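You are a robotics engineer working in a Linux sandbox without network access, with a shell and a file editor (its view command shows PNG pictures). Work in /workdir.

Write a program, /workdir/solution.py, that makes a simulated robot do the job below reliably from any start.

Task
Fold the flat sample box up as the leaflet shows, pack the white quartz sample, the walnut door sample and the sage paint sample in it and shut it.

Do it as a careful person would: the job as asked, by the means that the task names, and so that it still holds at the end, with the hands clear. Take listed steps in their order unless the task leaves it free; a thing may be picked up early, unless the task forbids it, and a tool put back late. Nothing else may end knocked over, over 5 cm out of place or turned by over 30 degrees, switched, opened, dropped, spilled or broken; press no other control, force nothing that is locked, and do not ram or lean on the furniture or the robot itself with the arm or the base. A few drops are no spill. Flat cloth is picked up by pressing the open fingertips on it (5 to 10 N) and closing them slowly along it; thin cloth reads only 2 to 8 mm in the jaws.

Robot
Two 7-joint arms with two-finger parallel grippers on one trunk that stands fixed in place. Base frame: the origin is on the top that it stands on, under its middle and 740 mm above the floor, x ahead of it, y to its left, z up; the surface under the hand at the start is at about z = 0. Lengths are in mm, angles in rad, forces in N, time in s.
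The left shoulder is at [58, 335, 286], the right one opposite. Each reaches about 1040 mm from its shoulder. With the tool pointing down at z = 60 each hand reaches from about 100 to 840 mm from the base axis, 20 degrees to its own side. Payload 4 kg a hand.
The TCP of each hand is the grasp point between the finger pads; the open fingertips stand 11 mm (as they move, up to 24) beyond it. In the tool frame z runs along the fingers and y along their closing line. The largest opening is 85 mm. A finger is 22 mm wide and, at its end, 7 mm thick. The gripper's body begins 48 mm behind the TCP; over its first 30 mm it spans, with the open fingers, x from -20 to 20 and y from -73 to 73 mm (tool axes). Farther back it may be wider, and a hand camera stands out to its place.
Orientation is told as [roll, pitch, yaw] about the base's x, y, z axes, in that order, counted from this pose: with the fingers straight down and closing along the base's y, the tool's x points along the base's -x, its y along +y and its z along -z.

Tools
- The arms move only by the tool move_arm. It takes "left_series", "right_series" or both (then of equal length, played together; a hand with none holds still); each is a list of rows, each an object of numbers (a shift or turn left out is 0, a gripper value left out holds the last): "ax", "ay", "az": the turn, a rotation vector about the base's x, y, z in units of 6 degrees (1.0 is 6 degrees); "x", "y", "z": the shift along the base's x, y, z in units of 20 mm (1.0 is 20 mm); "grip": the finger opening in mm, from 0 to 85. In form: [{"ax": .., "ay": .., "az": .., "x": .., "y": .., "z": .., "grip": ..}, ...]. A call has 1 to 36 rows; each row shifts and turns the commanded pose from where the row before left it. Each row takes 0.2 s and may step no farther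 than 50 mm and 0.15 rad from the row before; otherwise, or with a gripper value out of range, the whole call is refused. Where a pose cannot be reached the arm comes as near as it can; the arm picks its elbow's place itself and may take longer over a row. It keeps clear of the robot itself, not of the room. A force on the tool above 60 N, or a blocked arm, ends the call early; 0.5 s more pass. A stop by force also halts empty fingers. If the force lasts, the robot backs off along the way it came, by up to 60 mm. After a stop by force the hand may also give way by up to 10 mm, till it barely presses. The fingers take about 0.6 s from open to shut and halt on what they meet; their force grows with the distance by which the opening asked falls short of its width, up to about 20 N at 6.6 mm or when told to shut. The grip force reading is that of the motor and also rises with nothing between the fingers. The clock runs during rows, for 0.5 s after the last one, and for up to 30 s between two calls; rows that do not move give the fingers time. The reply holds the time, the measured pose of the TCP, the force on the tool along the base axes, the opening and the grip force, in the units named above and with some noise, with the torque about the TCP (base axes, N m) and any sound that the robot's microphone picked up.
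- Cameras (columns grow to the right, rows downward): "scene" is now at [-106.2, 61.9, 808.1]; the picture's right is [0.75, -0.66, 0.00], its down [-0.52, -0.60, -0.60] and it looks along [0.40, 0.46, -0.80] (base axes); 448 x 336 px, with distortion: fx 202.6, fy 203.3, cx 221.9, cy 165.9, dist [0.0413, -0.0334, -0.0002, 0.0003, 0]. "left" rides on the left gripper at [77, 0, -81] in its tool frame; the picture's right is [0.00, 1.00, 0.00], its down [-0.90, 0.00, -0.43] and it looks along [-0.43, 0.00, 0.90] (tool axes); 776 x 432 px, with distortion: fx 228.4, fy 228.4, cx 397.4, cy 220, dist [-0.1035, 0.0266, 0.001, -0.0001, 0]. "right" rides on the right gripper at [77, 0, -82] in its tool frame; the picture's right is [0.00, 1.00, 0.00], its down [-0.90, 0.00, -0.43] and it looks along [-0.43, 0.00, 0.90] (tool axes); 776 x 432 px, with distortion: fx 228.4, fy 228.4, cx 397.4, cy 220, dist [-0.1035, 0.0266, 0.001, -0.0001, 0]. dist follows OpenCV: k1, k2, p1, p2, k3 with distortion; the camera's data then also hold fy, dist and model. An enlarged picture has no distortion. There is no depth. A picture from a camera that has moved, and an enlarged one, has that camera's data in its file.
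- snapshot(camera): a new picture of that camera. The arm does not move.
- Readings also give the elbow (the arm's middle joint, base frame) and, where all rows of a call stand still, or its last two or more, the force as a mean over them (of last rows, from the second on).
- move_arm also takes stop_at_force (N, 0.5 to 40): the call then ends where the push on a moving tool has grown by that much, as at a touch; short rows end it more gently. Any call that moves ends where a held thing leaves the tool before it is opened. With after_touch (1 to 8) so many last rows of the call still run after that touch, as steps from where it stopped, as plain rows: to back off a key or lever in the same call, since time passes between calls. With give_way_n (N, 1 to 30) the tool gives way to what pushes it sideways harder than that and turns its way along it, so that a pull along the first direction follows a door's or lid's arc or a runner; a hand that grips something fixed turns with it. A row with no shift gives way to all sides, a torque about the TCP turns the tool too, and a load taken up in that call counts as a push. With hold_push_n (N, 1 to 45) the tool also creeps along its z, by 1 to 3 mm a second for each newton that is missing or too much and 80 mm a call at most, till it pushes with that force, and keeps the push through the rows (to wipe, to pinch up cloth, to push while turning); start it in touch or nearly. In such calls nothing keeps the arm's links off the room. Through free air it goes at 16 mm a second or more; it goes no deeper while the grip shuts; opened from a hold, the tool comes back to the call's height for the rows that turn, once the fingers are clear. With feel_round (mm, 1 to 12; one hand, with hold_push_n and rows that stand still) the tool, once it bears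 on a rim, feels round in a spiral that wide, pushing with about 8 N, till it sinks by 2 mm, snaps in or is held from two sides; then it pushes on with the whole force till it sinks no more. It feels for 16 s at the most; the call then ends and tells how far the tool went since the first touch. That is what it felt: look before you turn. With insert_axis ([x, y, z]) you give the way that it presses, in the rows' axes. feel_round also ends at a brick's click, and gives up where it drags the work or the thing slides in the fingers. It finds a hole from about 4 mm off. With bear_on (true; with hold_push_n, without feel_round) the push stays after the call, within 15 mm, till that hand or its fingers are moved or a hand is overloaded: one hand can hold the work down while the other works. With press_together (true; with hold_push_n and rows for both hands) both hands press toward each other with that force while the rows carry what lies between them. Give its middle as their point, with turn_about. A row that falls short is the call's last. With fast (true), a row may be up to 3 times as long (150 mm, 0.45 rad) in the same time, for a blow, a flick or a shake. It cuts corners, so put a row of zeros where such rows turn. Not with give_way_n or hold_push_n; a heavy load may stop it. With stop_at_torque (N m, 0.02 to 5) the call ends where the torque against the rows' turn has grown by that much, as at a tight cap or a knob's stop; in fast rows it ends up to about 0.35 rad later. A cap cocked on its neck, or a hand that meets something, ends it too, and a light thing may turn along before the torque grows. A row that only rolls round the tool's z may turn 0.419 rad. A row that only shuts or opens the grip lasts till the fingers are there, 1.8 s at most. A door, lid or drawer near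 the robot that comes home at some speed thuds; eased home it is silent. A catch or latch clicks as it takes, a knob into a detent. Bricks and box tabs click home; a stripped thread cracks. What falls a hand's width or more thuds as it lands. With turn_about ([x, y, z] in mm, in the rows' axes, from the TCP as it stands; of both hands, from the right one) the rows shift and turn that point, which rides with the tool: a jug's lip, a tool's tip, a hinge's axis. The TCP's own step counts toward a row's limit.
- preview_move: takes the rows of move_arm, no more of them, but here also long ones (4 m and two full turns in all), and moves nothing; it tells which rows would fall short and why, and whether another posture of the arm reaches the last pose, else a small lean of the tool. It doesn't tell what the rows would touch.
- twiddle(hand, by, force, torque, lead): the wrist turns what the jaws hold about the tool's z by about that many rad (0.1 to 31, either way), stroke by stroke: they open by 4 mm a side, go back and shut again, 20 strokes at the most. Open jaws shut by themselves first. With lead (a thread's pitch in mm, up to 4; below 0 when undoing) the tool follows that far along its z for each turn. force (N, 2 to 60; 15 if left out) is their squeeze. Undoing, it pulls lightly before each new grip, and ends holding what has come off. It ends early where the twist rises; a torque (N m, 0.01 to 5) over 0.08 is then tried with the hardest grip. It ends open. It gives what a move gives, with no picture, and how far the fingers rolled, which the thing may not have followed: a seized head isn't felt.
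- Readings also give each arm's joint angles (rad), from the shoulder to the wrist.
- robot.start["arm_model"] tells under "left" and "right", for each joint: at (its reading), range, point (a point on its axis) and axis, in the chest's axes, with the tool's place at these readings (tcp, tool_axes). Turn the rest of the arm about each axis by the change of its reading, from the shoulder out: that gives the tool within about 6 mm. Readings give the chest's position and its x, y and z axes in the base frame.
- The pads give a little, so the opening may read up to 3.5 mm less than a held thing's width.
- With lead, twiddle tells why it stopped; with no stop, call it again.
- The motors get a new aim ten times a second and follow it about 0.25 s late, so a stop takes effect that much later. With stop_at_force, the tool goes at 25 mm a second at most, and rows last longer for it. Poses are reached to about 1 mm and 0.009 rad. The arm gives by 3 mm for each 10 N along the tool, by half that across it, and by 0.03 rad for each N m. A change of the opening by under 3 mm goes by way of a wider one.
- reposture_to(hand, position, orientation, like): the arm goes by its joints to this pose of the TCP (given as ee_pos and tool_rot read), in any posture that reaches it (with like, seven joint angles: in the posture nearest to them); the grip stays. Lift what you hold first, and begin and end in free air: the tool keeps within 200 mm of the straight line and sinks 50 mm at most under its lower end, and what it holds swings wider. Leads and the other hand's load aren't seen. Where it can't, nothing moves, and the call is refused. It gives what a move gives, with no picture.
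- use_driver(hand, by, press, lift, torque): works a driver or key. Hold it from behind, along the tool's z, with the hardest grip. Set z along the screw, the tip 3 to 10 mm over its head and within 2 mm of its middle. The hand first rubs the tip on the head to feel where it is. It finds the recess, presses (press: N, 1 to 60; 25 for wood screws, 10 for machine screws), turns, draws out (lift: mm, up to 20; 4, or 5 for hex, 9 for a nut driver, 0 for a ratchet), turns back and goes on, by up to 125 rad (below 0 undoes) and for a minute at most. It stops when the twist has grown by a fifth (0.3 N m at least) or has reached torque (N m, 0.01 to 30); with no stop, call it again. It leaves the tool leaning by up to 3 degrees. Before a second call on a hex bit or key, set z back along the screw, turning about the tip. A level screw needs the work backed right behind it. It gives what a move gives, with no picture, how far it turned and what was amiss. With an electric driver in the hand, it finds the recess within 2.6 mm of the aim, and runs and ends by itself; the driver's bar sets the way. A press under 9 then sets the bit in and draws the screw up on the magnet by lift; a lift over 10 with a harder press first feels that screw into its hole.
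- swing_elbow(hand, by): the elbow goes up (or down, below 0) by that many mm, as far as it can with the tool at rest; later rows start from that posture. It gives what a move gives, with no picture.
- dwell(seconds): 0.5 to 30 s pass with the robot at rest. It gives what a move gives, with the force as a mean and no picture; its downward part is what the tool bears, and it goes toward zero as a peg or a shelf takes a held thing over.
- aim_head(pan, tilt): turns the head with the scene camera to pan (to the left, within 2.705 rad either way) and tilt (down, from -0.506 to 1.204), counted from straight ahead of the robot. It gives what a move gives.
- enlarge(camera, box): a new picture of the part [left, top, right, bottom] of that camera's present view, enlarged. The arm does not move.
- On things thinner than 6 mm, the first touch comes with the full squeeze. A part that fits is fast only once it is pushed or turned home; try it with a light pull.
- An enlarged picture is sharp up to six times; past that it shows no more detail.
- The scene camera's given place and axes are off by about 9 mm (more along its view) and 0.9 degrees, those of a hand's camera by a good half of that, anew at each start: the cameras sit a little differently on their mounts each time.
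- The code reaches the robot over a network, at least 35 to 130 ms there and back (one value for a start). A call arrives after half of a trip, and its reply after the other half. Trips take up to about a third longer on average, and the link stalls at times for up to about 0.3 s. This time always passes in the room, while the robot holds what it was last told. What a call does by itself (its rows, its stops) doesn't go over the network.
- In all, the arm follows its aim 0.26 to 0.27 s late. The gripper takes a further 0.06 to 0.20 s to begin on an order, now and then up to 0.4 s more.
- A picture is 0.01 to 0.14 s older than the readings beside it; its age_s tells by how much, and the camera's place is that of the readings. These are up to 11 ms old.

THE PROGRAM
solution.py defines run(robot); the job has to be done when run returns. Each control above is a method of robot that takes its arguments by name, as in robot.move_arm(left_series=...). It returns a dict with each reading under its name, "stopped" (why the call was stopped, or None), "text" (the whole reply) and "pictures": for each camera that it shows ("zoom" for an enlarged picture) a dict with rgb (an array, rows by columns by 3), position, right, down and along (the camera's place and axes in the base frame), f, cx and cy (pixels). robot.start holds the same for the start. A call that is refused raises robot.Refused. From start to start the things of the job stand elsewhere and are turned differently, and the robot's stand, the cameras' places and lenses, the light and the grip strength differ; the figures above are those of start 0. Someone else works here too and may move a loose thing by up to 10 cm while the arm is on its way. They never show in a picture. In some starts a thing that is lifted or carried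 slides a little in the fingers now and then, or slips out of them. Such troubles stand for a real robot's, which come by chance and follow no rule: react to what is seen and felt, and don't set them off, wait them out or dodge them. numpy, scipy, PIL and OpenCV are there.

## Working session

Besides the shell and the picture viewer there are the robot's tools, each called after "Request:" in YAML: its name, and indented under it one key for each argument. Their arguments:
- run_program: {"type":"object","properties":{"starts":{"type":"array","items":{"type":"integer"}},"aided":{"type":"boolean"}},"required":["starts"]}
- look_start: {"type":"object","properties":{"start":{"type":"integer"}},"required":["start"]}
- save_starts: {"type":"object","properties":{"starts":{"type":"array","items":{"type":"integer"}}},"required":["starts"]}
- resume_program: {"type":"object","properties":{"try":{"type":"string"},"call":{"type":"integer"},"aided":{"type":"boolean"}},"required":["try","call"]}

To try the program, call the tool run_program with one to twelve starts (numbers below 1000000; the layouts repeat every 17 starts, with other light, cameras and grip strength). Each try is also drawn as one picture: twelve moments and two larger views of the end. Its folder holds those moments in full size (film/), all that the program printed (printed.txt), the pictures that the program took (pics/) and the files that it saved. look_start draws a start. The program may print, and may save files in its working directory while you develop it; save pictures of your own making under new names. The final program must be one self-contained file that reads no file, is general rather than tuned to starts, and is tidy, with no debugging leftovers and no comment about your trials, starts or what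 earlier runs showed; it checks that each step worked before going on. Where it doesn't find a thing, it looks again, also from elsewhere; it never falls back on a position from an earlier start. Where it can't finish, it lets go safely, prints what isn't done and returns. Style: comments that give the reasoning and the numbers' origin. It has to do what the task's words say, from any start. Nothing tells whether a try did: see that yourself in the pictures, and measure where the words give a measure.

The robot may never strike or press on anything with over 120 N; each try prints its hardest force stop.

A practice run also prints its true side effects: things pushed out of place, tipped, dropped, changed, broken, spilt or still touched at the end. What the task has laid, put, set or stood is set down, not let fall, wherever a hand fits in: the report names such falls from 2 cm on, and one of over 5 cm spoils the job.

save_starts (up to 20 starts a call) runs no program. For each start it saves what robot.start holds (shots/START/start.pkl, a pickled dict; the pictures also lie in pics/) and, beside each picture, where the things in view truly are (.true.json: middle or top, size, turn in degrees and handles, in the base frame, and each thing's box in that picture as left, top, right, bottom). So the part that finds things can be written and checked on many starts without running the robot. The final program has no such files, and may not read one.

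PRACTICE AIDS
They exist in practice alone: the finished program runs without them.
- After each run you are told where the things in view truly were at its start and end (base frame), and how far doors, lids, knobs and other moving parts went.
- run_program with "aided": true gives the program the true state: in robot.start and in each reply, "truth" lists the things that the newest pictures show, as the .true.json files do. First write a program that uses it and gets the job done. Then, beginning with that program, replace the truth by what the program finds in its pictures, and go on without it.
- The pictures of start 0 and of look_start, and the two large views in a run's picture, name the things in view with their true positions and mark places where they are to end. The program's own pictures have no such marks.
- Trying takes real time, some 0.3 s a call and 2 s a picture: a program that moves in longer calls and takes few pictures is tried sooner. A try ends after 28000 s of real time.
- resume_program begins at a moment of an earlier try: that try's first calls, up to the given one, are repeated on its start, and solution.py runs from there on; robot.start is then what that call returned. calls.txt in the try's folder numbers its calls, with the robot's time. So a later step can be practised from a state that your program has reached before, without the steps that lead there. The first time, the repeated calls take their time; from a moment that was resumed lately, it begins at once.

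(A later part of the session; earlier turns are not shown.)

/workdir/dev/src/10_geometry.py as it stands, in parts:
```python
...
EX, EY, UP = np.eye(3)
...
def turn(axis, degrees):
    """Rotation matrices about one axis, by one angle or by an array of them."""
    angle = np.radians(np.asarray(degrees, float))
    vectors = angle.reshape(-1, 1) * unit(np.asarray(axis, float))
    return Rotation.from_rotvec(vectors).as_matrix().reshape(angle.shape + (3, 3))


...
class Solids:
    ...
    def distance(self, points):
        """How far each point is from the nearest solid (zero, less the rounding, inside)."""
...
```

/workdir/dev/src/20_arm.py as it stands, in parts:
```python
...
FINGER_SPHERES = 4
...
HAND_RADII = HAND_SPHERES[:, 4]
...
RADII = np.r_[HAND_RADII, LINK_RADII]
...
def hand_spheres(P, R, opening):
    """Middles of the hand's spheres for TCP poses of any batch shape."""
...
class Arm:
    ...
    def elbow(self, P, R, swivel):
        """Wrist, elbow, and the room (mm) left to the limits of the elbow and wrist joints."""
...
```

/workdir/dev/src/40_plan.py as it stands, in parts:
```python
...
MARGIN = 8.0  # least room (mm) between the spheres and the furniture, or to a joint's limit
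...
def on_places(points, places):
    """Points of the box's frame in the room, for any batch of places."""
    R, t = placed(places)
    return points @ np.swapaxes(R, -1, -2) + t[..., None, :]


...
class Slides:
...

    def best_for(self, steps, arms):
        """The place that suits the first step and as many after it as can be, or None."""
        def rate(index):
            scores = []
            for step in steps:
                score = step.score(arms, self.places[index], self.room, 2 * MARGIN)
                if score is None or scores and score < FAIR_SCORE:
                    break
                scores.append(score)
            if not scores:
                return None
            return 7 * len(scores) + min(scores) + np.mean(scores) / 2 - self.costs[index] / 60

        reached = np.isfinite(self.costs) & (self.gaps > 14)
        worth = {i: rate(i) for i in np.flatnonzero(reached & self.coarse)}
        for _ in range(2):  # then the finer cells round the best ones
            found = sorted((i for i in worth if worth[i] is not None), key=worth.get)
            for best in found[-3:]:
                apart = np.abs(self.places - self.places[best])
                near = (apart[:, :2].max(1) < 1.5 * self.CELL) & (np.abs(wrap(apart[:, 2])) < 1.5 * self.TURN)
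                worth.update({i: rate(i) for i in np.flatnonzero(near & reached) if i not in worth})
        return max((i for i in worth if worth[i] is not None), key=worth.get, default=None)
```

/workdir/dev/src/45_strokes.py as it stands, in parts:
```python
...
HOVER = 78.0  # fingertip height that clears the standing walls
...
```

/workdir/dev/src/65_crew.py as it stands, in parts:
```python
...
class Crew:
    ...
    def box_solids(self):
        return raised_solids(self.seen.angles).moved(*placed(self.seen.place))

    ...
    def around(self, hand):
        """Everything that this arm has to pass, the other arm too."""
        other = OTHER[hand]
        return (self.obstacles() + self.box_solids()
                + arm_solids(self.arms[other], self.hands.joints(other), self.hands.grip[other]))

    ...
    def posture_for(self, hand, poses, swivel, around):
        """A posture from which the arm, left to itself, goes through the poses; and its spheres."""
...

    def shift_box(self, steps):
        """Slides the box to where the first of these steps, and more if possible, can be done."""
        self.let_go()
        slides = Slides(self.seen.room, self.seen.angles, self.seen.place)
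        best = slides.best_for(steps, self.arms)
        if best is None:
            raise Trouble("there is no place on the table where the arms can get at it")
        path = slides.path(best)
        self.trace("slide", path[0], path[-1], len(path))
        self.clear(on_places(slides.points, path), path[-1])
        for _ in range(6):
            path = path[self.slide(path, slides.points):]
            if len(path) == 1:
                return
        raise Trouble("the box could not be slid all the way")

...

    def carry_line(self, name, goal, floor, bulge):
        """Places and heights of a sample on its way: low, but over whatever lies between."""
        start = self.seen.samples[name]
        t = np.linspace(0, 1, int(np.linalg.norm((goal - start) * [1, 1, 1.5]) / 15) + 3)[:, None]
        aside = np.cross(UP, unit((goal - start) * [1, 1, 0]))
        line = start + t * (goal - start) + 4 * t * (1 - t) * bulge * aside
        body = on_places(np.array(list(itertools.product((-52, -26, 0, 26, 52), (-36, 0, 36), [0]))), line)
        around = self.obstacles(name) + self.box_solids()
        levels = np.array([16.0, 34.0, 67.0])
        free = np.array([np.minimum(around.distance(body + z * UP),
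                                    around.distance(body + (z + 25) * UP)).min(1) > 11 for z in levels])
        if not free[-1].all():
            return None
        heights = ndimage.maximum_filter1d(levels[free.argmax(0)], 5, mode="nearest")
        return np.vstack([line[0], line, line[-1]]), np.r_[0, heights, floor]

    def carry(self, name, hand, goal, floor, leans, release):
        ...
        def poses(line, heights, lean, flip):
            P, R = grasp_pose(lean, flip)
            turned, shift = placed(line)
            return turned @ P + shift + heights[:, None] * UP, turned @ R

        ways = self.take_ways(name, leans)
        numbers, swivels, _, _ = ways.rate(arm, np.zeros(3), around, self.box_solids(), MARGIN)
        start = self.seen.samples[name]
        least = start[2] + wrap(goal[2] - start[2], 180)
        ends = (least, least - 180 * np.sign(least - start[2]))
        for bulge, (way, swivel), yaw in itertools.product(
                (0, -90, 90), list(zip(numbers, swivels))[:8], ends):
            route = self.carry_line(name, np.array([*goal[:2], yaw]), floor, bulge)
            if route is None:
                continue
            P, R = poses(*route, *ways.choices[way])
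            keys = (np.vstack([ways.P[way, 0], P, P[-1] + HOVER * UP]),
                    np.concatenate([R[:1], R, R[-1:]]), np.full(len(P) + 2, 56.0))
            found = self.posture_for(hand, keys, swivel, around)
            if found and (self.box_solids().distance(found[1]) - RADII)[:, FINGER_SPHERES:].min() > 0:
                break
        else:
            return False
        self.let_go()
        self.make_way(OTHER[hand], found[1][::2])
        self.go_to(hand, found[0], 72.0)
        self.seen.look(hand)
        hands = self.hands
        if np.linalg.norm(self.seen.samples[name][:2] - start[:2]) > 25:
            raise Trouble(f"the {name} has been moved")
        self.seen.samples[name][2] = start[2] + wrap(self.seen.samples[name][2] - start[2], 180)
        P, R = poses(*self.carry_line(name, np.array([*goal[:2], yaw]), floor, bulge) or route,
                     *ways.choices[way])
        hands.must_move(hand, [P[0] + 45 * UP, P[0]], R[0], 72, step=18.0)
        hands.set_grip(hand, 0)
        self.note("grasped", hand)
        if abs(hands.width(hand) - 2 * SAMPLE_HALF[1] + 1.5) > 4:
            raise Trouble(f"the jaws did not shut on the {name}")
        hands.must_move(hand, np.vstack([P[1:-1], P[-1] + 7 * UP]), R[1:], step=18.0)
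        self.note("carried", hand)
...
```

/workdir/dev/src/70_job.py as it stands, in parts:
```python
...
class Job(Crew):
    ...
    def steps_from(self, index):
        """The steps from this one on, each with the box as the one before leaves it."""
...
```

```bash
    def lift_lid(self, name, hand, choice):
        self.pinch_and_lift(hand, jaw_poses("lid flap", lift_lid_lines(), *choice), 3)

    def roll_front(self, name, hand, choice):
        hands = self.hands
        P, R, opening = self.in_room(jaw_poses(name, roll_lines(self.seen.angles), *choice))
        hands.work(hand, P[:2], R[:2], opening[:2], step=20.0)
        hands.work(hand, P[2:-1], R[2:-1], opening[2:-1], step=8.0, angle=0.07)
        hands.set_grip(hand, 0)
        self.note("squeezed", hand)
        self.let_go()
        self.holder, other, ways = hand, OTHER[hand], seat_ways()
        way = self.join(ways, ways.rate(self.arms[other], self.seen.place, self.obstacles(),
                                        self.box_solids(), MARGIN / 2))
        self.holder = None
        if way is None:
            raise Trouble("the other hand cannot get at the wall top")
        self.seen.look(other)
        top, facing, _ = ways.path(way, self.seen.place)
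        hands.must_move(other, [top[0], top[1] + 12 * UP], facing[0], step=20.0)
        hands.move(other, top[1] - 4 * UP, step=3.0, stop_at_force=8.0)
        self.note("on top", other)
        hands.set_grip(hand, 12)
        for k in range(10):
            hands.work(other, [hands.aim[other][0] - 2.5 * UP], facing[:1], [0], step=2.0)
            self.note(f"press {k}", other)
            if hands.force(other)[2] > 48 or "click" in hands.reply["text"]:
                break
        hands.set_grip(hand, 0)
        self.note("squeezed again", other)
        hands.wait(other, 10)
        self.note("held", other)
        hands.work(other, top[:1], facing[:1], [0], step=12.0)
        hands.set_grip(hand, 26)
        hands.work(hand, P[-1:], R[-1:], opening[-1:], step=20.0)

    def push_lid(self, hand, choice, end):
        edge = EdgeStroke("back wall", *choice)
        slope = self.seen.angles.get("back wall", 0) + self.seen.angles.get("lid", 0)
        points = lid_points(slope - 4, end)
        self.stroke(hand, edge.poses([points[0] + (35, 50), points[0] + (35, -15)]), step=25.0)
        for k in range(0, len(points), 2):
            self.stroke(hand, edge.poses(points[k:k + 2]), step=14.0)
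            self.note(f"lid {k}", hand)
            if np.linalg.norm(self.hands.force(hand)) > 14:
                raise Trouble("the lid is stuck")
        return edge, points

    def stand_lid(self, name, hand, choice):
        edge, points = self.push_lid(hand, choice, 98)
        self.hands.wait(hand, 25)
        self.note("held", hand)
        back = lid_points(40, 98)[::-1]
        self.stroke(hand, edge.poses(np.vstack([back, back[-1] + (30, 70)])), step=25.0)

    def shut_lid(self, name, hand, choice):
        edge, points = self.push_lid(hand, choice, 180)
        self.hands.wait(hand, 30, hold_push_n=15.0, insert_axis=[0, 0, -1])
        self.note("pressed", hand)
        self.stroke(hand, edge.poses([points[-1] + (0, 10)]), step=3.0)
        self.note("eased", hand)
        self.stroke(hand, edge.poses([points[-1] + (0, 140)]), step=15.0)

    def pack(self, name):
        R, t = placed(self.seen.place)
        x, y, yaw = BERTHS[name]
        goal = np.array([*(R @ [x, y, 0] + t)[:2], yaw + self.seen.place[2]])
        if not any(self.carry(name, hand, goal, CARD, GRASP_LEANS, 57.0) for hand in self.takers(name)):
            raise OutOfReach("no hand can take it to the box")
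        self.packed.add(name)

    def steps_from(self, index):
        """The steps from this one on, each with the box as the one before leaves it."""
        angles, steps = self.seen.angles, []
        for kind, name in STEPS[index:index + 9]:
            steps.append(pack_step(name, angles, self.takers(name) or HANDS) if kind == "pack"
                         else make_step(kind, name, angles))
            angles = after(kind, name, angles)
        return steps

    def do(self, index, elsewhere=False):
        kind, name = STEPS[index]
        angles = self.seen.angles
        step = (pack_step(name, angles, self.takers(name) or HANDS) if kind == "pack"
                else make_step(kind, name, angles))
        score = step.score(self.arms, self.seen.place, self.seen.room, MARGIN)
        self.trace("score", score)
        if index and (elsewhere or score is None or score < FAIR_SCORE - 8):
            self.shift_box(self.steps_from(index))
        if kind == "pack":
            return self.pack(name)
        pairs = step.pairs(self.arms, self.seen.place, self.seen.room.solids)
        if pairs:
            _, _, way, *_ = pairs[0]
            low = step.work.balls[way].reshape(-1, 3)
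            self.clear(on_places(np.vstack([low[low[:, 2] < 45], step.points]), self.seen.place), self.seen.place)
        hand, choice = self.take_places(step)
        self.trace("way", hand, choice)
        {"crease": self.fold_flat_panel, "ear": self.fold_ear, "stand": self.stand_side,
         "raise": self.raise_front, "roll": self.roll_front, "lift": self.lift_lid,
         "upright": self.stand_lid, "shut": self.shut_lid}[kind](name, hand, choice)
        self.seen.look(hand)
        self.note("done", hand)

    def back_off(self):
        """After a failed step: the hands open a little and rise clear of the box."""
        hands = self.hands
        for hand in sorted(HANDS, key=lambda h: h == self.holder):
            P, R = hands.aim[hand] = hands.pose(hand)
            if 1 < hands.width(hand) < 60:
                hands.set_grip(hand, hands.width(hand) + 16)
            rise = HOVER - (P + TIP * R[:, 2])[2]
            if rise > 5:
                hands.move(hand, P + rise * UP, step=15.0)
        self.holder = None
'''
open(p,'w').write(s)
p='/workdir/dev/src/10_geometry.py'; s=open(p).read()
s=s.replace('optimize, sparse','optimize, sparse, spatial').replace('''    """A step did not work; the caller may try it again or give up."""
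''','''    """A step did not work; the caller may try it again or give up."""


class OutOfReach(Trouble):
    """A step cannot be done with the box where it lies."""
''')
open(p,'w').write(s)
p='/workdir/dev/src/40_plan.py'; s=open(p).read()
s=s.replace('''        choices = list(choices)
''','''        choices, self.beside = list(choices), beside
''')
open(p,'w').write(s)
p='/workdir/dev/src/45_strokes.py'; s=open(p).read()
s=s.replace('''def grasp_pose(''','''def sample_solid(spot):
    return solid((*spot[:2], SAMPLE_HALF[2]), SAMPLE_HALF, turn(UP, spot[2]))


def grasp_pose(''')
open(p,'w').write(s)
p='/workdir/dev/aided.py'; s=open(p).read()
s=s.replace("Job.note = note","Job.note = note\nJob.trace = lambda self, *a: log('  ', *[np.round(x) if isinstance(x,(float,np.ndarray)) else x for x in a])")
s=s.replace('''    def sample_solids(s):
        return Solids(solid((x, y, 10), (50, 24, 10), turn(UP, a)) for x, y, a in s.samples.values())''','''    def sample_solids(s, but=None):
        return Solids(sample_solid(v) for n, v in s.samples.items() if n != but)''')
open(p,'w').write(s)
p='/workdir/dev/truthroom.py'; s=open(p).read()
s=s.replace("return ROBOT_BODY+Solids(items), n, d","return Room(Solids(items), [(-.7071,.7071,285),(.7071,.7071,940),(-.7071,-.7071,100)] if A else [(-1,0,105),(0,1,425),(0,-1,500)]), n, d")
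open(p,'w').write(s)
EOF
cat > dev/run1.py <<'EOF'
Eyes = TrueEyes
QUIET = {"let go", "released"}; PICS = False
FIRST = 0; LAST_STEP = 99
def run(robot):
    job = Job(robot)
    setup(job)
    for index in range(FIRST, min(len(STEPS), LAST_STEP + 1)):
        elsewhere = False
        for attempt in range(3):
            log('==', index, *STEPS[index])
            try:
                job.do(index, elsewhere); break
            except Trouble as t:
                log('TROUBLE', t); job.note('trouble', 'left'); job.note('trouble', 'right')
                elsewhere = isinstance(t, OutOfReach)
                if STEPS[index][0] == 'shut': break
                job.back_off(); job.seen.look('left'); job.seen.look('right')
        else:
            break
        if STEPS[index][0] == 'roll' and job.seen.angles['wall top'] < 75: break
    robot.dwell(seconds=5); take_truth(robot.snapshot(camera='right')); take_truth(robot.snapshot(camera='left')); log(changed())
def setup(job): pass
EOF
python3 - <<'EOF'
p='/workdir/dev/mock.py'; s=open(p).read()
a=s.index("REST = {")
s=s[:a]+'''def install(m):
    """Lets the mock's world follow what the program means to do."""
    if not hasattr(Job, '_do'): Job._do, Job._slide, Job._carry = Job.do, Job.slide, Job.carry
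    out = []
    def do(self, index, *a):
        kind, name = STEPS[index]
        try: Job._do(self, index, *a)
        except Trouble as t: out.append(f'!!{kind} {name}: {t}'); raise
        for n, v in after(kind, name, self.seen.angles).items(): m.set(n, v)
        self.hands.reply = m.reply(); self.seen.update(); out.append(f"{kind[:2]}{(self.holder or '-')[0]}{m.t:.0f}")
    def look(s, hand):
        b = m.T['flat sample box']
        m.T['flat sample box'] = {**b, 'centre': [*s.place[:2], 2], 'yaw': s.place[2] + 90}
        for n, v in s.samples.items(): m.T[n] = {**m.T[n], 'centre': [*v[:2], 10], 'yaw': v[2]}
        s.hands.reply = m.reply(); s.update()
    def slide(self, *a):
        m.held = 3; r = Job._slide(self, *a); m.held = 0; x, y, w = self.seen.place
        out.append(f'[{(x+y)*.707:.0f},{(x-y)*.707:.0f},{wrap(w-45):.0f}]' if self.seen.wall_d < 500 else f'[{x:.0f},{y:.0f},{w:.0f}]'); return r
    def carry(self, name, hand, *a):
        m.held = 47; r = Job._carry(self, name, hand, *a); m.held = 0
        if r: out.append(f'({name[:2]}{hand[0]})')
        return r
    Job.do, Job.slide, Job.carry, TrueEyes.look = do, slide, carry, look
    Job.lift_edge = lambda *a: True
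    return out
if __name__ == '__main__':
    for k in map(int, sys.argv[1:]):
        m = Mock(k); G['TRUTH'].clear(); G['LAST'].clear(); t0 = time.time(); out = install(m)
        G['run'](m); print(k, ' '.join(out), f'calls {m.calls} cpu {time.time()-t0:.0f}', flush=True)
'''
s=s.replace("s.w[h] = r['grip']","s.w[h] = r['grip'] or s.held").replace("    touch = False","    touch = False; held = 0")
s=s.replace("s.F[h] = UP*o.get('hold_push_n', 0)","s.F[h] = UP*o.get('hold_push_n', 0)")
s=s.replace("import pickle, json, sys, time, os","import os; os.environ['OMP_NUM_THREADS']=os.environ['OPENBLAS_NUM_THREADS']='1'\nimport pickle, json, sys, time")
open(p,'w').write(s)
EOF
dev/build.sh dev/truthroom.py dev/aided.py dev/run1.py; timeout 550 python3 dev/mock.py 9
```

```text
9 (sal) crr51 crl88 [505,-7,-27] ear141 ear155 str162 ear184 eal228 stl237 crr279 rar295 ro-340 (wal) [420,21,-177] crr442 crr462 crr481 lir514 upr556 !!pack white quartz sample: no hand can take it to the box [505,21,-177] !!pack white quartz sample: no hand can take it to the box !!pack white quartz sample: no hand can take the box by a wall calls 345 cpu 193
```

```bash
cd /workdir; python3 - <<'EOF'
p='/workdir/dev/src/65_crew.py'; s=open(p).read()
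a=s.index('    def carry_line'); b=s.index('        body = on_places(np.array(list(itertools')
s=s[:a]+'''    def carry_line(self, name, goal, floor, via):
        """Places and heights of a sample on its way: low, but over whatever lies between."""
        start = self.seen.samples[name]
        corners = np.array([start[:2], via, goal[:2]])
        gone = np.r_[0, np.cumsum(np.linalg.norm(np.diff(corners, axis=0), axis=1) + 1)]
        t = np.linspace(0, 1, int(np.hypot(gone[-1], 2 * (goal - start)[2]) / 15) + 3)
        line = np.column_stack([*(np.interp(t, gone / gone[-1], c) for c in corners.T),
                                start[2] + t * (goal - start)[2]])
'''+s[b:]
s=s.replace('''        for bulge, (way, swivel), yaw in itertools.product(
                (0, -90, 90), list(zip(numbers, swivels))[:8], ends):
            route = self.carry_line(name, np.array([*goal[:2], yaw]), floor, bulge)
            if route is None:
                continue
            P, R = poses(*route, *ways.choices[way])
            keys = (np.vstack([ways.P[way, 0], P, P[-1] + HOVER * UP]),
                    np.concatenate([R[:1], R, R[-1:]]), np.full(len(P) + 2, 56.0))
            found = self.posture_for(hand, keys, swivel, around)
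            if found and (self.box_solids().distance(found[1]) - RADII)[:, FINGER_SPHERES:].min() > 0:
                break
        else:
            return False
''','''        ring = np.vstack([(turn(UP, np.arange(0, 360, 30.0)) @ EX)[:, :2] * r for r in (170, 260)])
        vias = np.vstack([(start + goal)[:2] / 2, goal[:2] + ring, start[:2] + ring])
        vias = vias[np.argsort(np.linalg.norm(vias - start[:2], axis=1)
                               + np.linalg.norm(vias - goal[:2], axis=1))]
        box, tries = self.box_solids(), 0
        for via, yaw in itertools.product(vias, ends):
            route, found = self.carry_line(name, np.array([*goal[:2], yaw]), floor, via), None
            for way, swivel in list(zip(numbers, swivels))[:8] if route else ():
                P, R = poses(*route, *ways.choices[way])
                keys = (np.vstack([ways.P[way, 0], P, P[-1] + HOVER * UP]),
                        np.concatenate([R[:1], R, R[-1:]]), np.full(len(P) + 2, 56.0))
                balls = hand_spheres(*keys)
                if (arm.elbow(*keys[:2], swivel)[2].min() > MARGIN
                        and (box.distance(balls) - HAND_RADII)[:, FINGER_SPHERES:].min() > 1
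                        and (around.distance(balls) - HAND_RADII).min() > MARGIN):
                    found, tries = self.posture_for(hand, keys, swivel, around), tries + 1
                    if found:
                        break
            if found or tries > 30:
                break
        if not found:
            return False
''')
s=s.replace("floor, bulge) or route","floor, via) or route")
s=s.replace('''    def shift_box(self, steps):''','''    def shift_box(self, steps, elsewhere):''')
s=s.replace('''        best = slides.best_for(steps, self.arms)
''','''        best = slides.best_for(steps, self.arms, elsewhere)
        if best == slides.start:
            return
''')
open(p,'w').write(s)
p='/workdir/dev/src/40_plan.py'; s=open(p).read()
s=s.replace("def best_for(self, steps, arms):","def best_for(self, steps, arms, elsewhere):")
s=s.replace("reached = np.isfinite(self.costs) & (self.gaps > 14)","reached = np.isfinite(self.costs) & (self.gaps > 14) & (self.costs >= 50 * elsewhere)")
open(p,'w').write(s)
p='/workdir/dev/src/70_job.py'; s=open(p).read()
s=s.replace("self.shift_box(self.steps_from(index))","self.shift_box(self.steps_from(index), elsewhere)")
open(p,'w').write(s)
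EOF
dev/build.sh dev/truthroom.py dev/aided.py dev/run1.py; (timeout 560 python3 dev/mock.py 5 1 > tmp/m1.txt 2>&1 &); timeout 550 python3 dev/mock.py 9 0; cat tmp/m1.txt
```

```text
9 (sal) crr51 crl88 [505,-7,-27] ear141 ear155 str162 ear184 eal228 stl237 crr279 rar295 ro-340 (wal) [420,21,-177] crr442 crr462 crr481 lir514 upr556 !!pack white quartz sample: no hand can take it to the box [505,21,-177] !!pack white quartz sample: no hand can take it to the box [547,35,-177] !!pack white quartz sample: no hand can take it to the box calls 354 cpu 202
0 (sal) crr70 [531,-80,-21] crl133 ear174 ear194 str204 ear222 eal258 stl278 crr321 rar337 [446,-23,-13] ro-428 crl479 crl512 [474,33,9] crl556 lil586 upl626 (whl) pa-646 (wal) pa-665 (sal) pa-685 sh-726 calls 420 cpu 172
5 (whl) crr45 crl83 ear128 ear147 str158 ear176 eal206 stl224 crr260 rar276 ro-318 !!crease lid flap: there is no place to put the white quartz sample aside !!crease lid flap: there is no place to put the white quartz sample aside !!crease lid flap: there is no place to put the white quartz sample aside calls 214 cpu 134
1 (sar) crr56 !!crease left side: there is no place on the table where the arms can get at it !!crease left side: there is no place on the table where the arms can get at it !!crease left side: there is no place on the table where the arms can get at it calls 38 cpu 7
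```

```bash
cd /workdir; (nohup python3 dev/mock.py 2 3 6 7 8 10 > tmp/m1.txt 2>&1 &); sleep 2
```

```text
(no output)
```

Request:
run_program:
  starts: [0,9]
  aided: true

```text
start 0: the program ran to its end; ended at 438 s after 225 calls; force stops 0; side effects: none; picture: runs/038_start0/film.png
truly, at the start (base frame, mm): flat sample box middle [279.0, 312.0, 2.0], turned 122.0 degrees; white quartz sample middle [404.0, 691.0, 10.0], turned 27.0 degrees; flat sample box inside top [277.0, 311.0, 3.0], turned 122.0 degrees; walnut door sample middle [567.0, 629.0, 10.0], turned -105.0 degrees; sage paint sample middle [572.0, 338.0, 10.0], turned -166.0 degrees; sample box leaflet middle [433.0, 34.0, 133.0], turned -127.0 degrees; flat sample box left back ear middle [238.0, 148.0, 2.0], turned to 0.0 degrees (shut 90.0, open 0.0); flat sample box left side middle [341.0, 213.0, 2.0], turned to 0.0 degrees (shut 90.0, open 0.0); flat sample box right front ear middle [321.0, 476.0, 2.0], turned to -0.0 degrees (shut 90.0, open 0.0); flat sample box left lid wing middle [130.0, 93.0, 2.0], turned to 0.0 degrees (shut 90.0, open 0.0); flat sample box inner wall middle [431.0, 407.0, 2.0], turned to 0.0 degrees (shut 90.0, open 0.0); flat sample box left front ear middle [445.0, 277.0, 2.0], turned to -0.0 degrees (shut 90.0, open 0.0); flat sample box wall top middle [407.0, 392.0, 2.0], turned to -0.0 degrees (shut 90.0, open 0.0); flat sample box front wall middle [383.0, 377.0, 2.0], turned to -0.0 degrees (shut 90.0, open 0.0); flat sample box back wall middle [175.0, 247.0, 2.0], turned to -0.0 degrees (shut 90.0, open 0.0); flat sample box lid middle [76.0, 185.0, 2.0], turned to 0.0 degrees (shut 90.0, open 0.0)
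truly, at the end (base frame, mm): flat sample box middle [414.0, 411.0, 2.0], turned 109.0 degrees; white quartz sample middle [404.0, 691.0, 10.0], turned 27.0 degrees; flat sample box inside top [412.0, 411.0, 3.0], turned 109.0 degrees; walnut door sample middle [120.0, -121.0, 10.0], turned -105.0 degrees; sage paint sample middle [720.0, 481.0, 10.0], turned -166.0 degrees; flat sample box left side middle [444.0, 325.0, 27.0], turned to 90.7 degrees (shut 90.0, open 0.0); flat sample box right side middle [384.0, 497.0, 27.0], turned to 91.9 degrees (shut 90.0, open 0.0); flat sample box left back ear middle [341.0, 319.0, 27.0], turned to 78.5 degrees (shut 90.0, open 0.0); flat sample box left front ear middle [529.0, 385.0, 27.0], turned to 77.8 degrees (shut 90.0, open 0.0); flat sample box right back ear middle [298.0, 438.0, 26.0], turned to 74.7 degrees (shut 90.0, open 0.0); flat sample box right front ear middle [485.0, 501.0, 26.0], turned to 82.6 degrees (shut 90.0, open 0.0); flat sample box back wall middle [299.0, 371.0, 2.0], turned to 0.0 degrees (shut 90.0, open 0.0); flat sample box front wall middle [530.0, 451.0, 2.0], turned to 0.1 degrees (shut 90.0, open 0.0); flat sample box wall top middle [557.0, 461.0, 2.0], turned to -0.0 degrees (shut 90.0, open 0.0); flat sample box inner wall middle [584.0, 470.0, 2.0], turned to -0.0 degrees (shut 90.0, open 0.0); flat sample box lid middle [188.0, 332.0, 2.0], turned to -0.0 degrees (shut 90.0, open 0.0)
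truly, parts that move: flat sample box left back ear turns from 90 (shut) to 0 (open) degrees: 0 at the start, -58 to 154.5 on the way, 78.5 at the end; flat sample box left side turns from 90 (shut) to 0 (open) degrees: 0 at the start, 0 to 157.4 on the way, 90.7 at the end; flat sample box right front ear turns from 90 (shut) to 0 (open) degrees: -0 at the start, -76.6 to 156.5 on the way, 82.6 at the end; flat sample box left lid wing turns from 90 (shut) to 0 (open) degrees: 0 at the start, 0 to 0 on the way, 0 at the end; flat sample box inner wall turns from 90 (shut) to 0 (open) degrees: 0 at the start, 0 to 0 on the way, -0 at the end; flat sample box left front ear turns from 90 (shut) to 0 (open) degrees: -0 at the start, -67.1 to 153.8 on the way, 77.8 at the end; flat sample box wall top turns from 90 (shut) to 0 (open) degrees: -0 at the start, -0 to -0 on the way, -0 at the end; flat sample box front wall turns from 90 (shut) to 0 (open) degrees: -0 at the start, -0 to 0.1 on the way, 0.1 at the end

start 9: the program ran to its end; ended at 481 s after 250 calls; force stops 0; side effects: none; picture: runs/038_start9/film.png
truly, at the start (base frame, mm): flat sample box middle [312.0, 362.0, 2.0], turned 108.0 degrees; white quartz sample middle [632.0, 616.0, 10.0], turned -45.0 degrees; flat sample box inside top [310.0, 361.0, 3.0], turned 108.0 degrees; walnut door sample middle [423.0, 663.0, 10.0], turned 16.0 degrees; sage paint sample middle [600.0, 354.0, 10.0], turned -135.0 degrees; sample box leaflet middle [364.0, 30.0, 133.0], turned -142.0 degrees; flat sample box right front ear middle [392.0, 511.0, 2.0], turned to -0.0 degrees (shut 90.0, open 0.0); flat sample box wall top middle [456.0, 408.0, 2.0], turned to -0.0 degrees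 (shut 90.0, open 0.0); flat sample box front wall middle [428.0, 399.0, 2.0], turned to -0.0 degrees (shut 90.0, open 0.0); flat sample box inner wall middle [483.0, 417.0, 2.0], turned to 0.0 degrees (shut 90.0, open 0.0); flat sample box right side middle [276.0, 473.0, 2.0], turned to 0.0 degrees (shut 90.0, open 0.0); flat sample box left front ear middle [465.0, 288.0, 2.0], turned to -0.0 degrees (shut 90.0, open 0.0); flat sample box left side middle [348.0, 250.0, 2.0], turned to 0.0 degrees (shut 90.0, open 0.0); flat sample box left back ear middle [233.0, 213.0, 2.0], turned to 0.0 degrees (shut 90.0, open 0.0); flat sample box right back ear middle [160.0, 435.0, 2.0], turned to 0.0 degrees (shut 90.0, open 0.0); flat sample box back wall middle [196.0, 324.0, 2.0], turned to -0.0 degrees (shut 90.0, open 0.0)
truly, at the end (base frame, mm): flat sample box middle [331.0, 355.0, 2.0], turned 117.0 degrees; white quartz sample middle [632.0, 616.0, 10.0], turned -45.0 degrees; flat sample box inside top [330.0, 354.0, 3.0], turned 117.0 degrees; walnut door sample middle [423.0, 663.0, 10.0], turned 16.0 degrees; sage paint sample middle [720.0, 480.0, 10.0], turned -135.0 degrees; flat sample box inner wall middle [425.0, 403.0, 53.0], turned to 85.6 degrees (shut 90.0, open 0.0); flat sample box wall top middle [446.0, 414.0, 45.0], turned to 31.4 degrees (shut 90.0, open 0.0); flat sample box left front ear middle [445.0, 342.0, 28.0], turned to 85.8 degrees (shut 90.0, open 0.0); flat sample box front wall middle [432.0, 406.0, 22.0], turned to 51.4 degrees (shut 90.0, open 0.0); flat sample box right front ear middle [387.0, 455.0, 28.0], turned to 85.8 degrees (shut 90.0, open 0.0); flat sample box left side middle [374.0, 273.0, 27.0], turned to 88.1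 degrees (shut 90.0, open 0.0); flat sample box right side middle [289.0, 437.0, 27.0], turned to 88.1 degrees (shut 90.0, open 0.0); flat sample box left back ear middle [274.0, 253.0, 28.0], turned to 81.4 degrees (shut 90.0, open 0.0); flat sample box right back ear middle [212.0, 366.0, 28.0], turned to 74.8 degrees (shut 90.0, open 0.0); flat sample box back wall middle [223.0, 299.0, 2.0], turned to -0.0 degrees (shut 90.0, open 0.0); sample box leaflet middle [364.0, 30.0, 133.0], turned -142.0 degrees
truly, parts that move: flat sample box right front ear turns from 90 (shut) to 0 (open) degrees: -0 at the start, -78.9 to 155.9 on the way, 85.8 at the end; flat sample box wall top turns from 90 (shut) to 0 (open) degrees: -0 at the start, -0 to 59.8 on the way, 31.4 at the end; flat sample box front wall turns from 90 (shut) to 0 (open) degrees: -0 at the start, -0.3 to 90.6 on the way, 51.4 at the end; flat sample box inner wall turns from 90 (shut) to 0 (open) degrees: 0 at the start, 0 to 154.8 on the way, 85.6 at the end; flat sample box right side turns from 90 (shut) to 0 (open) degrees: 0 at the start, 0 to 161.5 on the way, 88.1 at the end; flat sample box left front ear turns from 90 (shut) to 0 (open) degrees: -0 at the start, -78.8 to 154.3 on the way, 85.8 at the end; flat sample box left side turns from 90 (shut) to 0 (open) degrees: 0 at the start, 0 to 161.7 on the way, 88.1 at the end; flat sample box left back ear turns from 90 (shut) to 0 (open) degrees: 0 at the start, -76 to 159.4 on the way, 81.4 at the end
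```

```bash
cd /workdir; cat tmp/m1.txt; wc runs/038*/log.txt; grep -v -E " (lift|ear -?[0-9]+|edge|deepest|creased) " runs/038_start0/log.txt | cut -c1-190
```

```text
2 (sal) crr53 (wal) [509,30,-45] crl118 ear155 ear170 str175 ear193 eal234 stl241 crr290 rar313 (whl) !!roll front wall: there is no place to put the walnut door sample aside !!roll front wall: there is no place to put the walnut door sample aside !!roll front wall: there is no place to put the walnut door sample aside calls 221 cpu 252
3 crr33 (whr) (wal) (sar) [207,-64,-284] [302,47,-332] crl198 eal245 ear284 str295 ear315 eal347 stl361 crr403 rar425 (whl) !!roll front wall: there is no place to put the walnut door sample aside !!roll front wall: there is no place to put the walnut door sample aside !!roll front wall: there is no place to put the walnut door sample aside calls 264 cpu 471
  111  1074  7462 runs/038_start0/log.txt
  134  1237  8772 runs/038_start9/log.txt
  245  2311 16234 total
== 0 crease right side
   score None
   13 grasped l tip=262,-133,4 e=0,0,-1 F=0,0,0 w=48 oF=1,-1,0  box=[279. 312.  32.]t0
   17 carried l tip=464,-91,11 e=1,0,-1 F=0,0,-1 w=48 oF=0,1,0  
   19 down l tip=464,-91,4 e=0,0,0 F=0,0,0 w=48 oF=-1,1,1  
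   way left (50, 12, -1)
   86 done l tip=42,109,97 e=0,0,0 F=0,0,0 w=0 oF=-2,-12,43  bw=0 rbe=-48 rfe=-41 rs=99
== 1 crease left side
   score 60.0
   way right (50, 24, -1)
  156 done r tip=-50,-103,89 e=0,0,0 F=1,0,0 w=0 oF=1,10,43  lbe=-30 lfe=-35 ls=90
== 2 ear right back ear
   score None
   slide [284. 310.  27.] [404. 390.  19.] 11
  210 gripped r tip=-45,-92,26 e=0,-1,1 F=0,0,2 w=3 oF=0,0,0  rbe=-44 box=[284. 308.  27.]t0
  212 slid r tip=85,-68,25 e=-2,-1,0 F=-1,-1,4 w=3 oF=-1,1,0  rbe=-42 box=[401. 388.  20.]t0
   way left (60, 14, 180)
  242 done l tip=-113,54,78 e=0,0,0 F=0,1,0 w=0 oF=-9,-9,42  rbe=75
== 3 ear right front ear
   score 72.0
   way left (150, 0, 0)
  261 done l tip=111,59,79 e=1,0,1 F=-1,0,0 w=0 oF=-6,-6,41  rfe=83
== 4 stand right side
   score 70.0
   way left ('right side', 0, 0, 1)
  270 pushed l tip=0,102,30 e=0,5,0 F=-1,11,2 w=0 oF=-6,-6,42  rs=92 box=[406. 398.  20.]t0
  272 done l tip=0,116,78 e=0,0,0 F=-1,1,0 w=0 oF=-5,-7,42  
== 5 ear left front ear
   score 53.0
   way left (0, 14, 180)
  291 done l tip=106,-55,78 e=-1,1,0 F=0,0,0 w=0 oF=-5,-5,42  lfe=78
== 6 ear left back ear
   score 71.0
   way right (270, 14, 0)
  331 done r tip=-104,-60,78 e=2,-1,0 F=0,0,0 w=0 oF=-8,-1,43  lbe=79 ls=76
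== 7 stand left side
   score 70.0
   way right ('left side', 55, 0, -1)
  350 pushed r tip=-55,-102,30 e=0,-5,0 F=-3,-9,4 w=0 oF=-7,0,42  ls=92 box=[406. 393.  19.]t0
  351 done r tip=-54,-116,78 e=1,0,0 F=1,-1,0 w=0 oF=-8,0,42  ls=91
== 8 crease inner wall
   score 61.0
TROUBLE the holding hand does not bear on the box
  369 trouble l tip=7,224,406 e=0,0,0 F=0,0,0 w=0 oF=-1,0,2 ['stopped in row 8 (right hand): the arm was blocked; the commanded pose is now the measured one'] lbe=78 box=[408. 399.  19.]t0
  369 trouble r tip=5,6,8 e=0,0,0 F=-1,0,2 w=0 oF=0,0,0 ['stopped in row 8 (right hand): the arm was blocked; the commanded pose is now the measured one'] 
== 8 crease inner wall
   score 61.0
TROUBLE the holding hand does not bear on the box
  382 trouble l tip=3,219,406 e=0,0,0 F=0,0,0 w=0 oF=0,-1,1 ['stopped in row 8 (right hand): the arm was blocked; the commanded pose is now the measured one'] box=[411. 405.  19.]t0
  382 trouble r tip=5,5,8 e=0,0,0 F=0,-1,1 w=0 oF=0,0,0 ['stopped in row 8 (right hand): the arm was blocked; the commanded pose is now the measured one'] 
== 8 crease inner wall
   score 61.0
  397 grasped l tip=221,161,5 e=1,0,0 F=1,-1,2 w=48 oF=0,0,0  
  411 carried l tip=-446,-402,11 e=0,0,-1 F=0,1,0 w=48 oF=0,0,0  
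  413 down l tip=-446,-403,5 e=0,0,0 F=0,0,0 w=48 oF=0,0,0  
TROUBLE the holding hand does not bear on the box
  431 trouble l tip=-540,-116,418 e=0,0,0 F=0,0,0 w=70 oF=1,0,1 ['stopped in row 8 (right hand): the arm was blocked; the commanded pose is now the measured one'] box=[414. 411.  19.]t0
  431 trouble r tip=6,6,8 e=0,0,0 F=1,0,1 w=0 oF=0,0,0 ['stopped in row 8 (right hand): the arm was blocked; the commanded pose is now the measured one'] 
```

```bash
cd /workdir; cut -c1-170 runs/038_start9/log.txt | grep -v -E " (deepest|creased|grasped|carried|down) |score" | awk '/== 3/{skip=1} /== 8/{skip=0} !skip'; grep -E " ear -?[0-9]+ " runs/038_start0/log.txt | cut -c1-130 | head -14
```

```text
== 0 crease right side
   way left (50, 0, 1)
   46 edge l tip=50,153,0 e=0,0,0 F=-1,0,1 w=0 oF=-2,-7,44  bw=0 fw=0 box=[313. 366.  18.]t0
   48 lift l tip=53,151,0 e=3,9,0 F=2,17,1 w=0 oF=-2,-8,44  box=[315. 365.  17.]t0
   49 lift l tip=55,150,4 e=5,10,0 F=5,19,-1 w=0 oF=-1,-8,44  rs=5 box=[316. 364.  17.]t0
   51 lift l tip=56,147,14 e=6,10,1 F=7,19,-1 w=0 oF=-2,-9,43  rs=16
   52 lift l tip=56,143,24 e=6,11,3 F=4,21,4 w=0 oF=-3,-10,44  rs=28 box=[316. 363.  16.]t0
   54 lift l tip=56,136,33 e=6,9,5 F=5,20,9 w=0 oF=-3,-9,44  rs=41 box=[317. 363.  16.]t0
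   55 lift l tip=51,123,35 e=1,3,0 F=0,6,3 w=0 oF=-2,-10,45  rs=61
   72 done l tip=42,105,94 e=0,0,0 F=0,0,1 w=0 oF=-1,-9,44  rbe=-43 rfe=-43 rs=93
== 1 crease left side
   way right (50, 12, -1)
   98 edge r tip=-50,-154,1 e=0,0,0 F=-1,-1,1 w=0 oF=0,8,43  lfe=0 rs=92 box=[314. 360.  16.]t0
   99 lift r tip=-50,-154,1 e=0,-10,1 F=-4,-18,8 w=0 oF=1,9,43  
  101 lift r tip=-50,-154,1 e=0,-12,-4 F=-3,-17,3 w=0 oF=1,9,44  ls=0
  102 lift r tip=-50,-153,3 e=0,-14,-6 F=-4,-19,0 w=0 oF=0,9,43  ls=2
  104 lift r tip=-50,-152,7 e=0,-14,-7 F=-6,-22,0 w=0 oF=0,10,43  ls=7
  105 lift r tip=-50,-150,17 e=-1,-13,-6 F=-5,-21,1 w=0 oF=0,10,42  ls=18 box=[314. 361.  16.]t0
  107 lift r tip=-51,-144,29 e=-1,-12,-2 F=-5,-19,6 w=0 oF=2,10,43  ls=33
  108 lift r tip=-50,-133,41 e=-1,-7,4 F=-7,-17,13 w=0 oF=1,9,43  ls=52
  126 done r tip=-51,-100,85 e=0,0,0 F=0,0,0 w=0 oF=1,9,43  lbe=-42 lfe=-43 ls=93
== 2 ear right back ear
   way left (60, 26, 180)
  150 ear -48 l tip=-113,133,22 e=1,0,0 F=0,1,0 w=0 oF=-7,-10,41  llw=0 box=[316. 365.  15.]t0
  151 ear -31 l tip=-126,123,22 e=0,0,0 F=0,0,0 w=0 oF=-7,-9,41  rbe=-32
  152 ear -14 l tip=-133,115,22 e=0,1,0 F=1,0,0 w=0 oF=-7,-9,42  rbe=-16
  153 ear 3 l tip=-138,102,22 e=0,0,0 F=1,0,-1 w=0 oF=-6,-9,41  rbe=2
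  154 ear 20 l tip=-138,89,24 e=0,1,0 F=0,1,-1 w=0 oF=-6,-9,41  rbe=18
  156 ear 37 l tip=-133,75,26 e=0,0,0 F=0,1,0 w=0 oF=-6,-8,42  rbe=40 rs=93
  156 ear 54 l tip=-124,65,28 e=-1,1,0 F=0,1,0 w=0 oF=-6,-9,41  rbe=60 rs=92
  161 done l tip=-123,52,78 e=-1,1,0 F=0,1,0 w=0 oF=-1,-10,41  rbe=75 rs=84 box=[323. 364.  13.]t0
== 8 crease inner wall
   way left (40, -12, 1)
  365 edge l tip=218,-40,1 e=0,0,0 F=1,0,2 w=0 oF=-9,-3,44  box=[324. 351.  27.]t0
  367 lift l tip=218,-40,2 e=10,0,2 F=15,-2,0 w=0 oF=-8,-3,43  iw=0 wt=0
  368 lift l tip=218,-39,3 e=14,1,3 F=19,-1,0 w=0 oF=-9,-3,43  iw=1 wt=1 box=[323. 351.  27.]t0
  370 lift l tip=217,-39,8 e=15,1,4 F=19,-1,2 w=0 oF=-9,-4,44  iw=4 wt=4 box=[323. 351.  28.]t0
  371 lift l tip=215,-39,18 e=15,1,5 F=20,0,4 w=0 oF=-8,-4,44  iw=10 wt=9
  373 lift l tip=211,-39,28 e=17,1,7 F=20,0,6 w=0 oF=-8,-2,44  iw=15 wt=14
  374 lift l tip=205,-39,37 e=16,1,9 F=20,-1,12 w=0 oF=-9,-3,44  iw=28 wt=13
  391 done l tip=162,-43,93 e=0,0,0 F=1,1,0 w=0 oF=-8,-2,44  fw=0 iw=90 lfe=79 rfe=79 wt=11
== 9 raise front wall
   way left (0, 0, -1)
  402 pinched l tip=152,0,24 e=0,0,-1 F=0,0,0 w=3 oF=-8,-2,43  bw=1 iw=87 lid=-1 wt=10 box=[324. 352.  28.]t0
  408 raised l tip=128,0,68 e=0,0,-1 F=1,2,-4 w=3 oF=-6,-1,42  fw=52 iw=41 lfe=83 ls=85 rfe=84 rs=85 wt=8 box=[324. 352.  27.]t0
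  410 done l tip=129,2,101 e=0,0,0 F=1,0,0 w=70 oF=-6,-2,43  fw=25 iw=67 lfe=78 rfe=79 wt=10
== 10 roll front wall
   way left (0, -24, 1)
  430 squeezed l tip=89,-1,40 e=-4,-1,14 F=-8,2,35 w=21 oF=-4,-1,42  fw=89 iw=115 lfe=90 rfe=90 wt=31 box=[324. 352.  28.]t0
  454 on top r tip=92,-40,63 e=0,0,0 F=-1,-1,2 w=0 oF=1,0,0  bw=0 fw=90 iw=120 ls=88 rs=88 wt=60 box=[324. 353.  27.]t0
  456 press 0 r tip=93,-40,63 e=1,0,3 F=0,-2,6 w=0 oF=-2,1,1  iw=122 wt=48 box=[325. 355.  26.]t0
  458 press 1 r tip=93,-40,63 e=1,0,5 F=-1,-1,8 w=0 oF=-1,-1,0  
  459 press 2 r tip=93,-40,63 e=1,0,8 F=0,-1,9 w=0 oF=-1,0,0  iw=121 wt=49
  460 press 3 r tip=94,-40,63 e=1,0,10 F=-2,-2,11 w=0 oF=-1,0,1  bw=-1
  461 press 4 r tip=94,-40,63 e=2,0,13 F=-4,-3,14 w=0 oF=0,1,-1  iw=120 wt=50 box=[325. 355.  27.]t1
  462 press 5 r tip=94,-40,63 e=2,0,15 F=-3,-3,17 w=0 oF=0,1,0  
  463 press 6 r tip=94,-40,63 e=2,0,18 F=-4,-4,18 w=0 oF=1,1,0  
  464 press 7 r tip=95,-40,63 e=3,0,20 F=-5,-6,22 w=0 oF=2,1,1  bw=-2 iw=119 wt=51
  465 press 8 r tip=95,-39,63 e=3,0,22 F=-5,-4,24 w=0 oF=2,0,0  iw=118 wt=53
  466 press 9 r tip=95,-39,63 e=3,0,25 F=-6,-7,27 w=0 oF=3,1,1  iw=117 wt=54
  467 squeezed again r tip=94,-39,62 e=2,1,24 F=-9,-7,27 w=0 oF=5,2,1  iw=121 wt=59
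  470 held r tip=95,-39,62 e=2,1,24 F=-8,-7,28 w=0 oF=5,3,-1  bw=-1 iw=120 wt=60
  474 done l tip=87,0,91 e=0,0,0 F=0,0,0 w=30 oF=0,0,0  bw=-0 fw=51 iw=86 lbe=81 lfe=86 rfe=86 wt=31 box=[331. 355.  27.]t0

  231 ear -47 l tip=-114,134,20 e=0,0,0 F=0,0,0 w=0 oF=-9,-9,40  box=[404. 395.  20.]t0
  232 ear -30 l tip=-126,125,21 e=0,0,1 F=-1,0,-1 w=0 oF=-9,-8,40  rbe=-28
  233 ear -13 l tip=-134,116,20 e=-1,0,0 F=1,-1,0 w=0 oF=-9,-9,40  rbe=-12
  234 ear 4 l tip=-139,103,20 e=0,0,0 F=0,0,0 w=0 oF=-9,-8,42  rbe=4 box=[405. 395.  20.]t0
  235 ear 20 l tip=-139,89,22 e=0,0,0 F=0,0,1 w=0 oF=-9,-8,41  rbe=23
  236 ear 37 l tip=-134,76,24 e=0,0,0 F=-1,-1,-1 w=0 oF=-9,-9,41  rbe=41 box=[405. 396.  20.]t0
  237 ear 54 l tip=-125,65,26 e=-1,0,0 F=0,0,0 w=0 oF=-8,-9,42  rbe=59 rs=90
  250 ear -46 l tip=113,136,18 e=1,0,1 F=0,0,0 w=0 oF=-7,-7,41  box=[406. 397.  20.]t0
  251 ear -29 l tip=125,130,18 e=1,0,1 F=0,0,0 w=0 oF=-7,-7,42  rfe=-30
  252 ear -13 l tip=134,120,17 e=1,0,0 F=0,0,0 w=0 oF=-7,-7,41  rfe=-13 rs=84
  253 ear 4 l tip=139,105,17 e=0,0,0 F=0,0,-1 w=0 oF=-8,-7,41  rfe=4 rs=88
  254 ear 21 l tip=138,91,19 e=0,0,0 F=0,-1,0 w=0 oF=-7,-8,41  rfe=21 rs=89
  255 ear 38 l tip=133,79,20 e=0,0,-1 F=0,1,0 w=0 oF=-6,-6,41  rfe=38 rs=91
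  256 ear 55 l tip=127,71,22 e=0,0,-1 F=1,1,-1 w=0 oF=-7,-6,41  rfe=55
```

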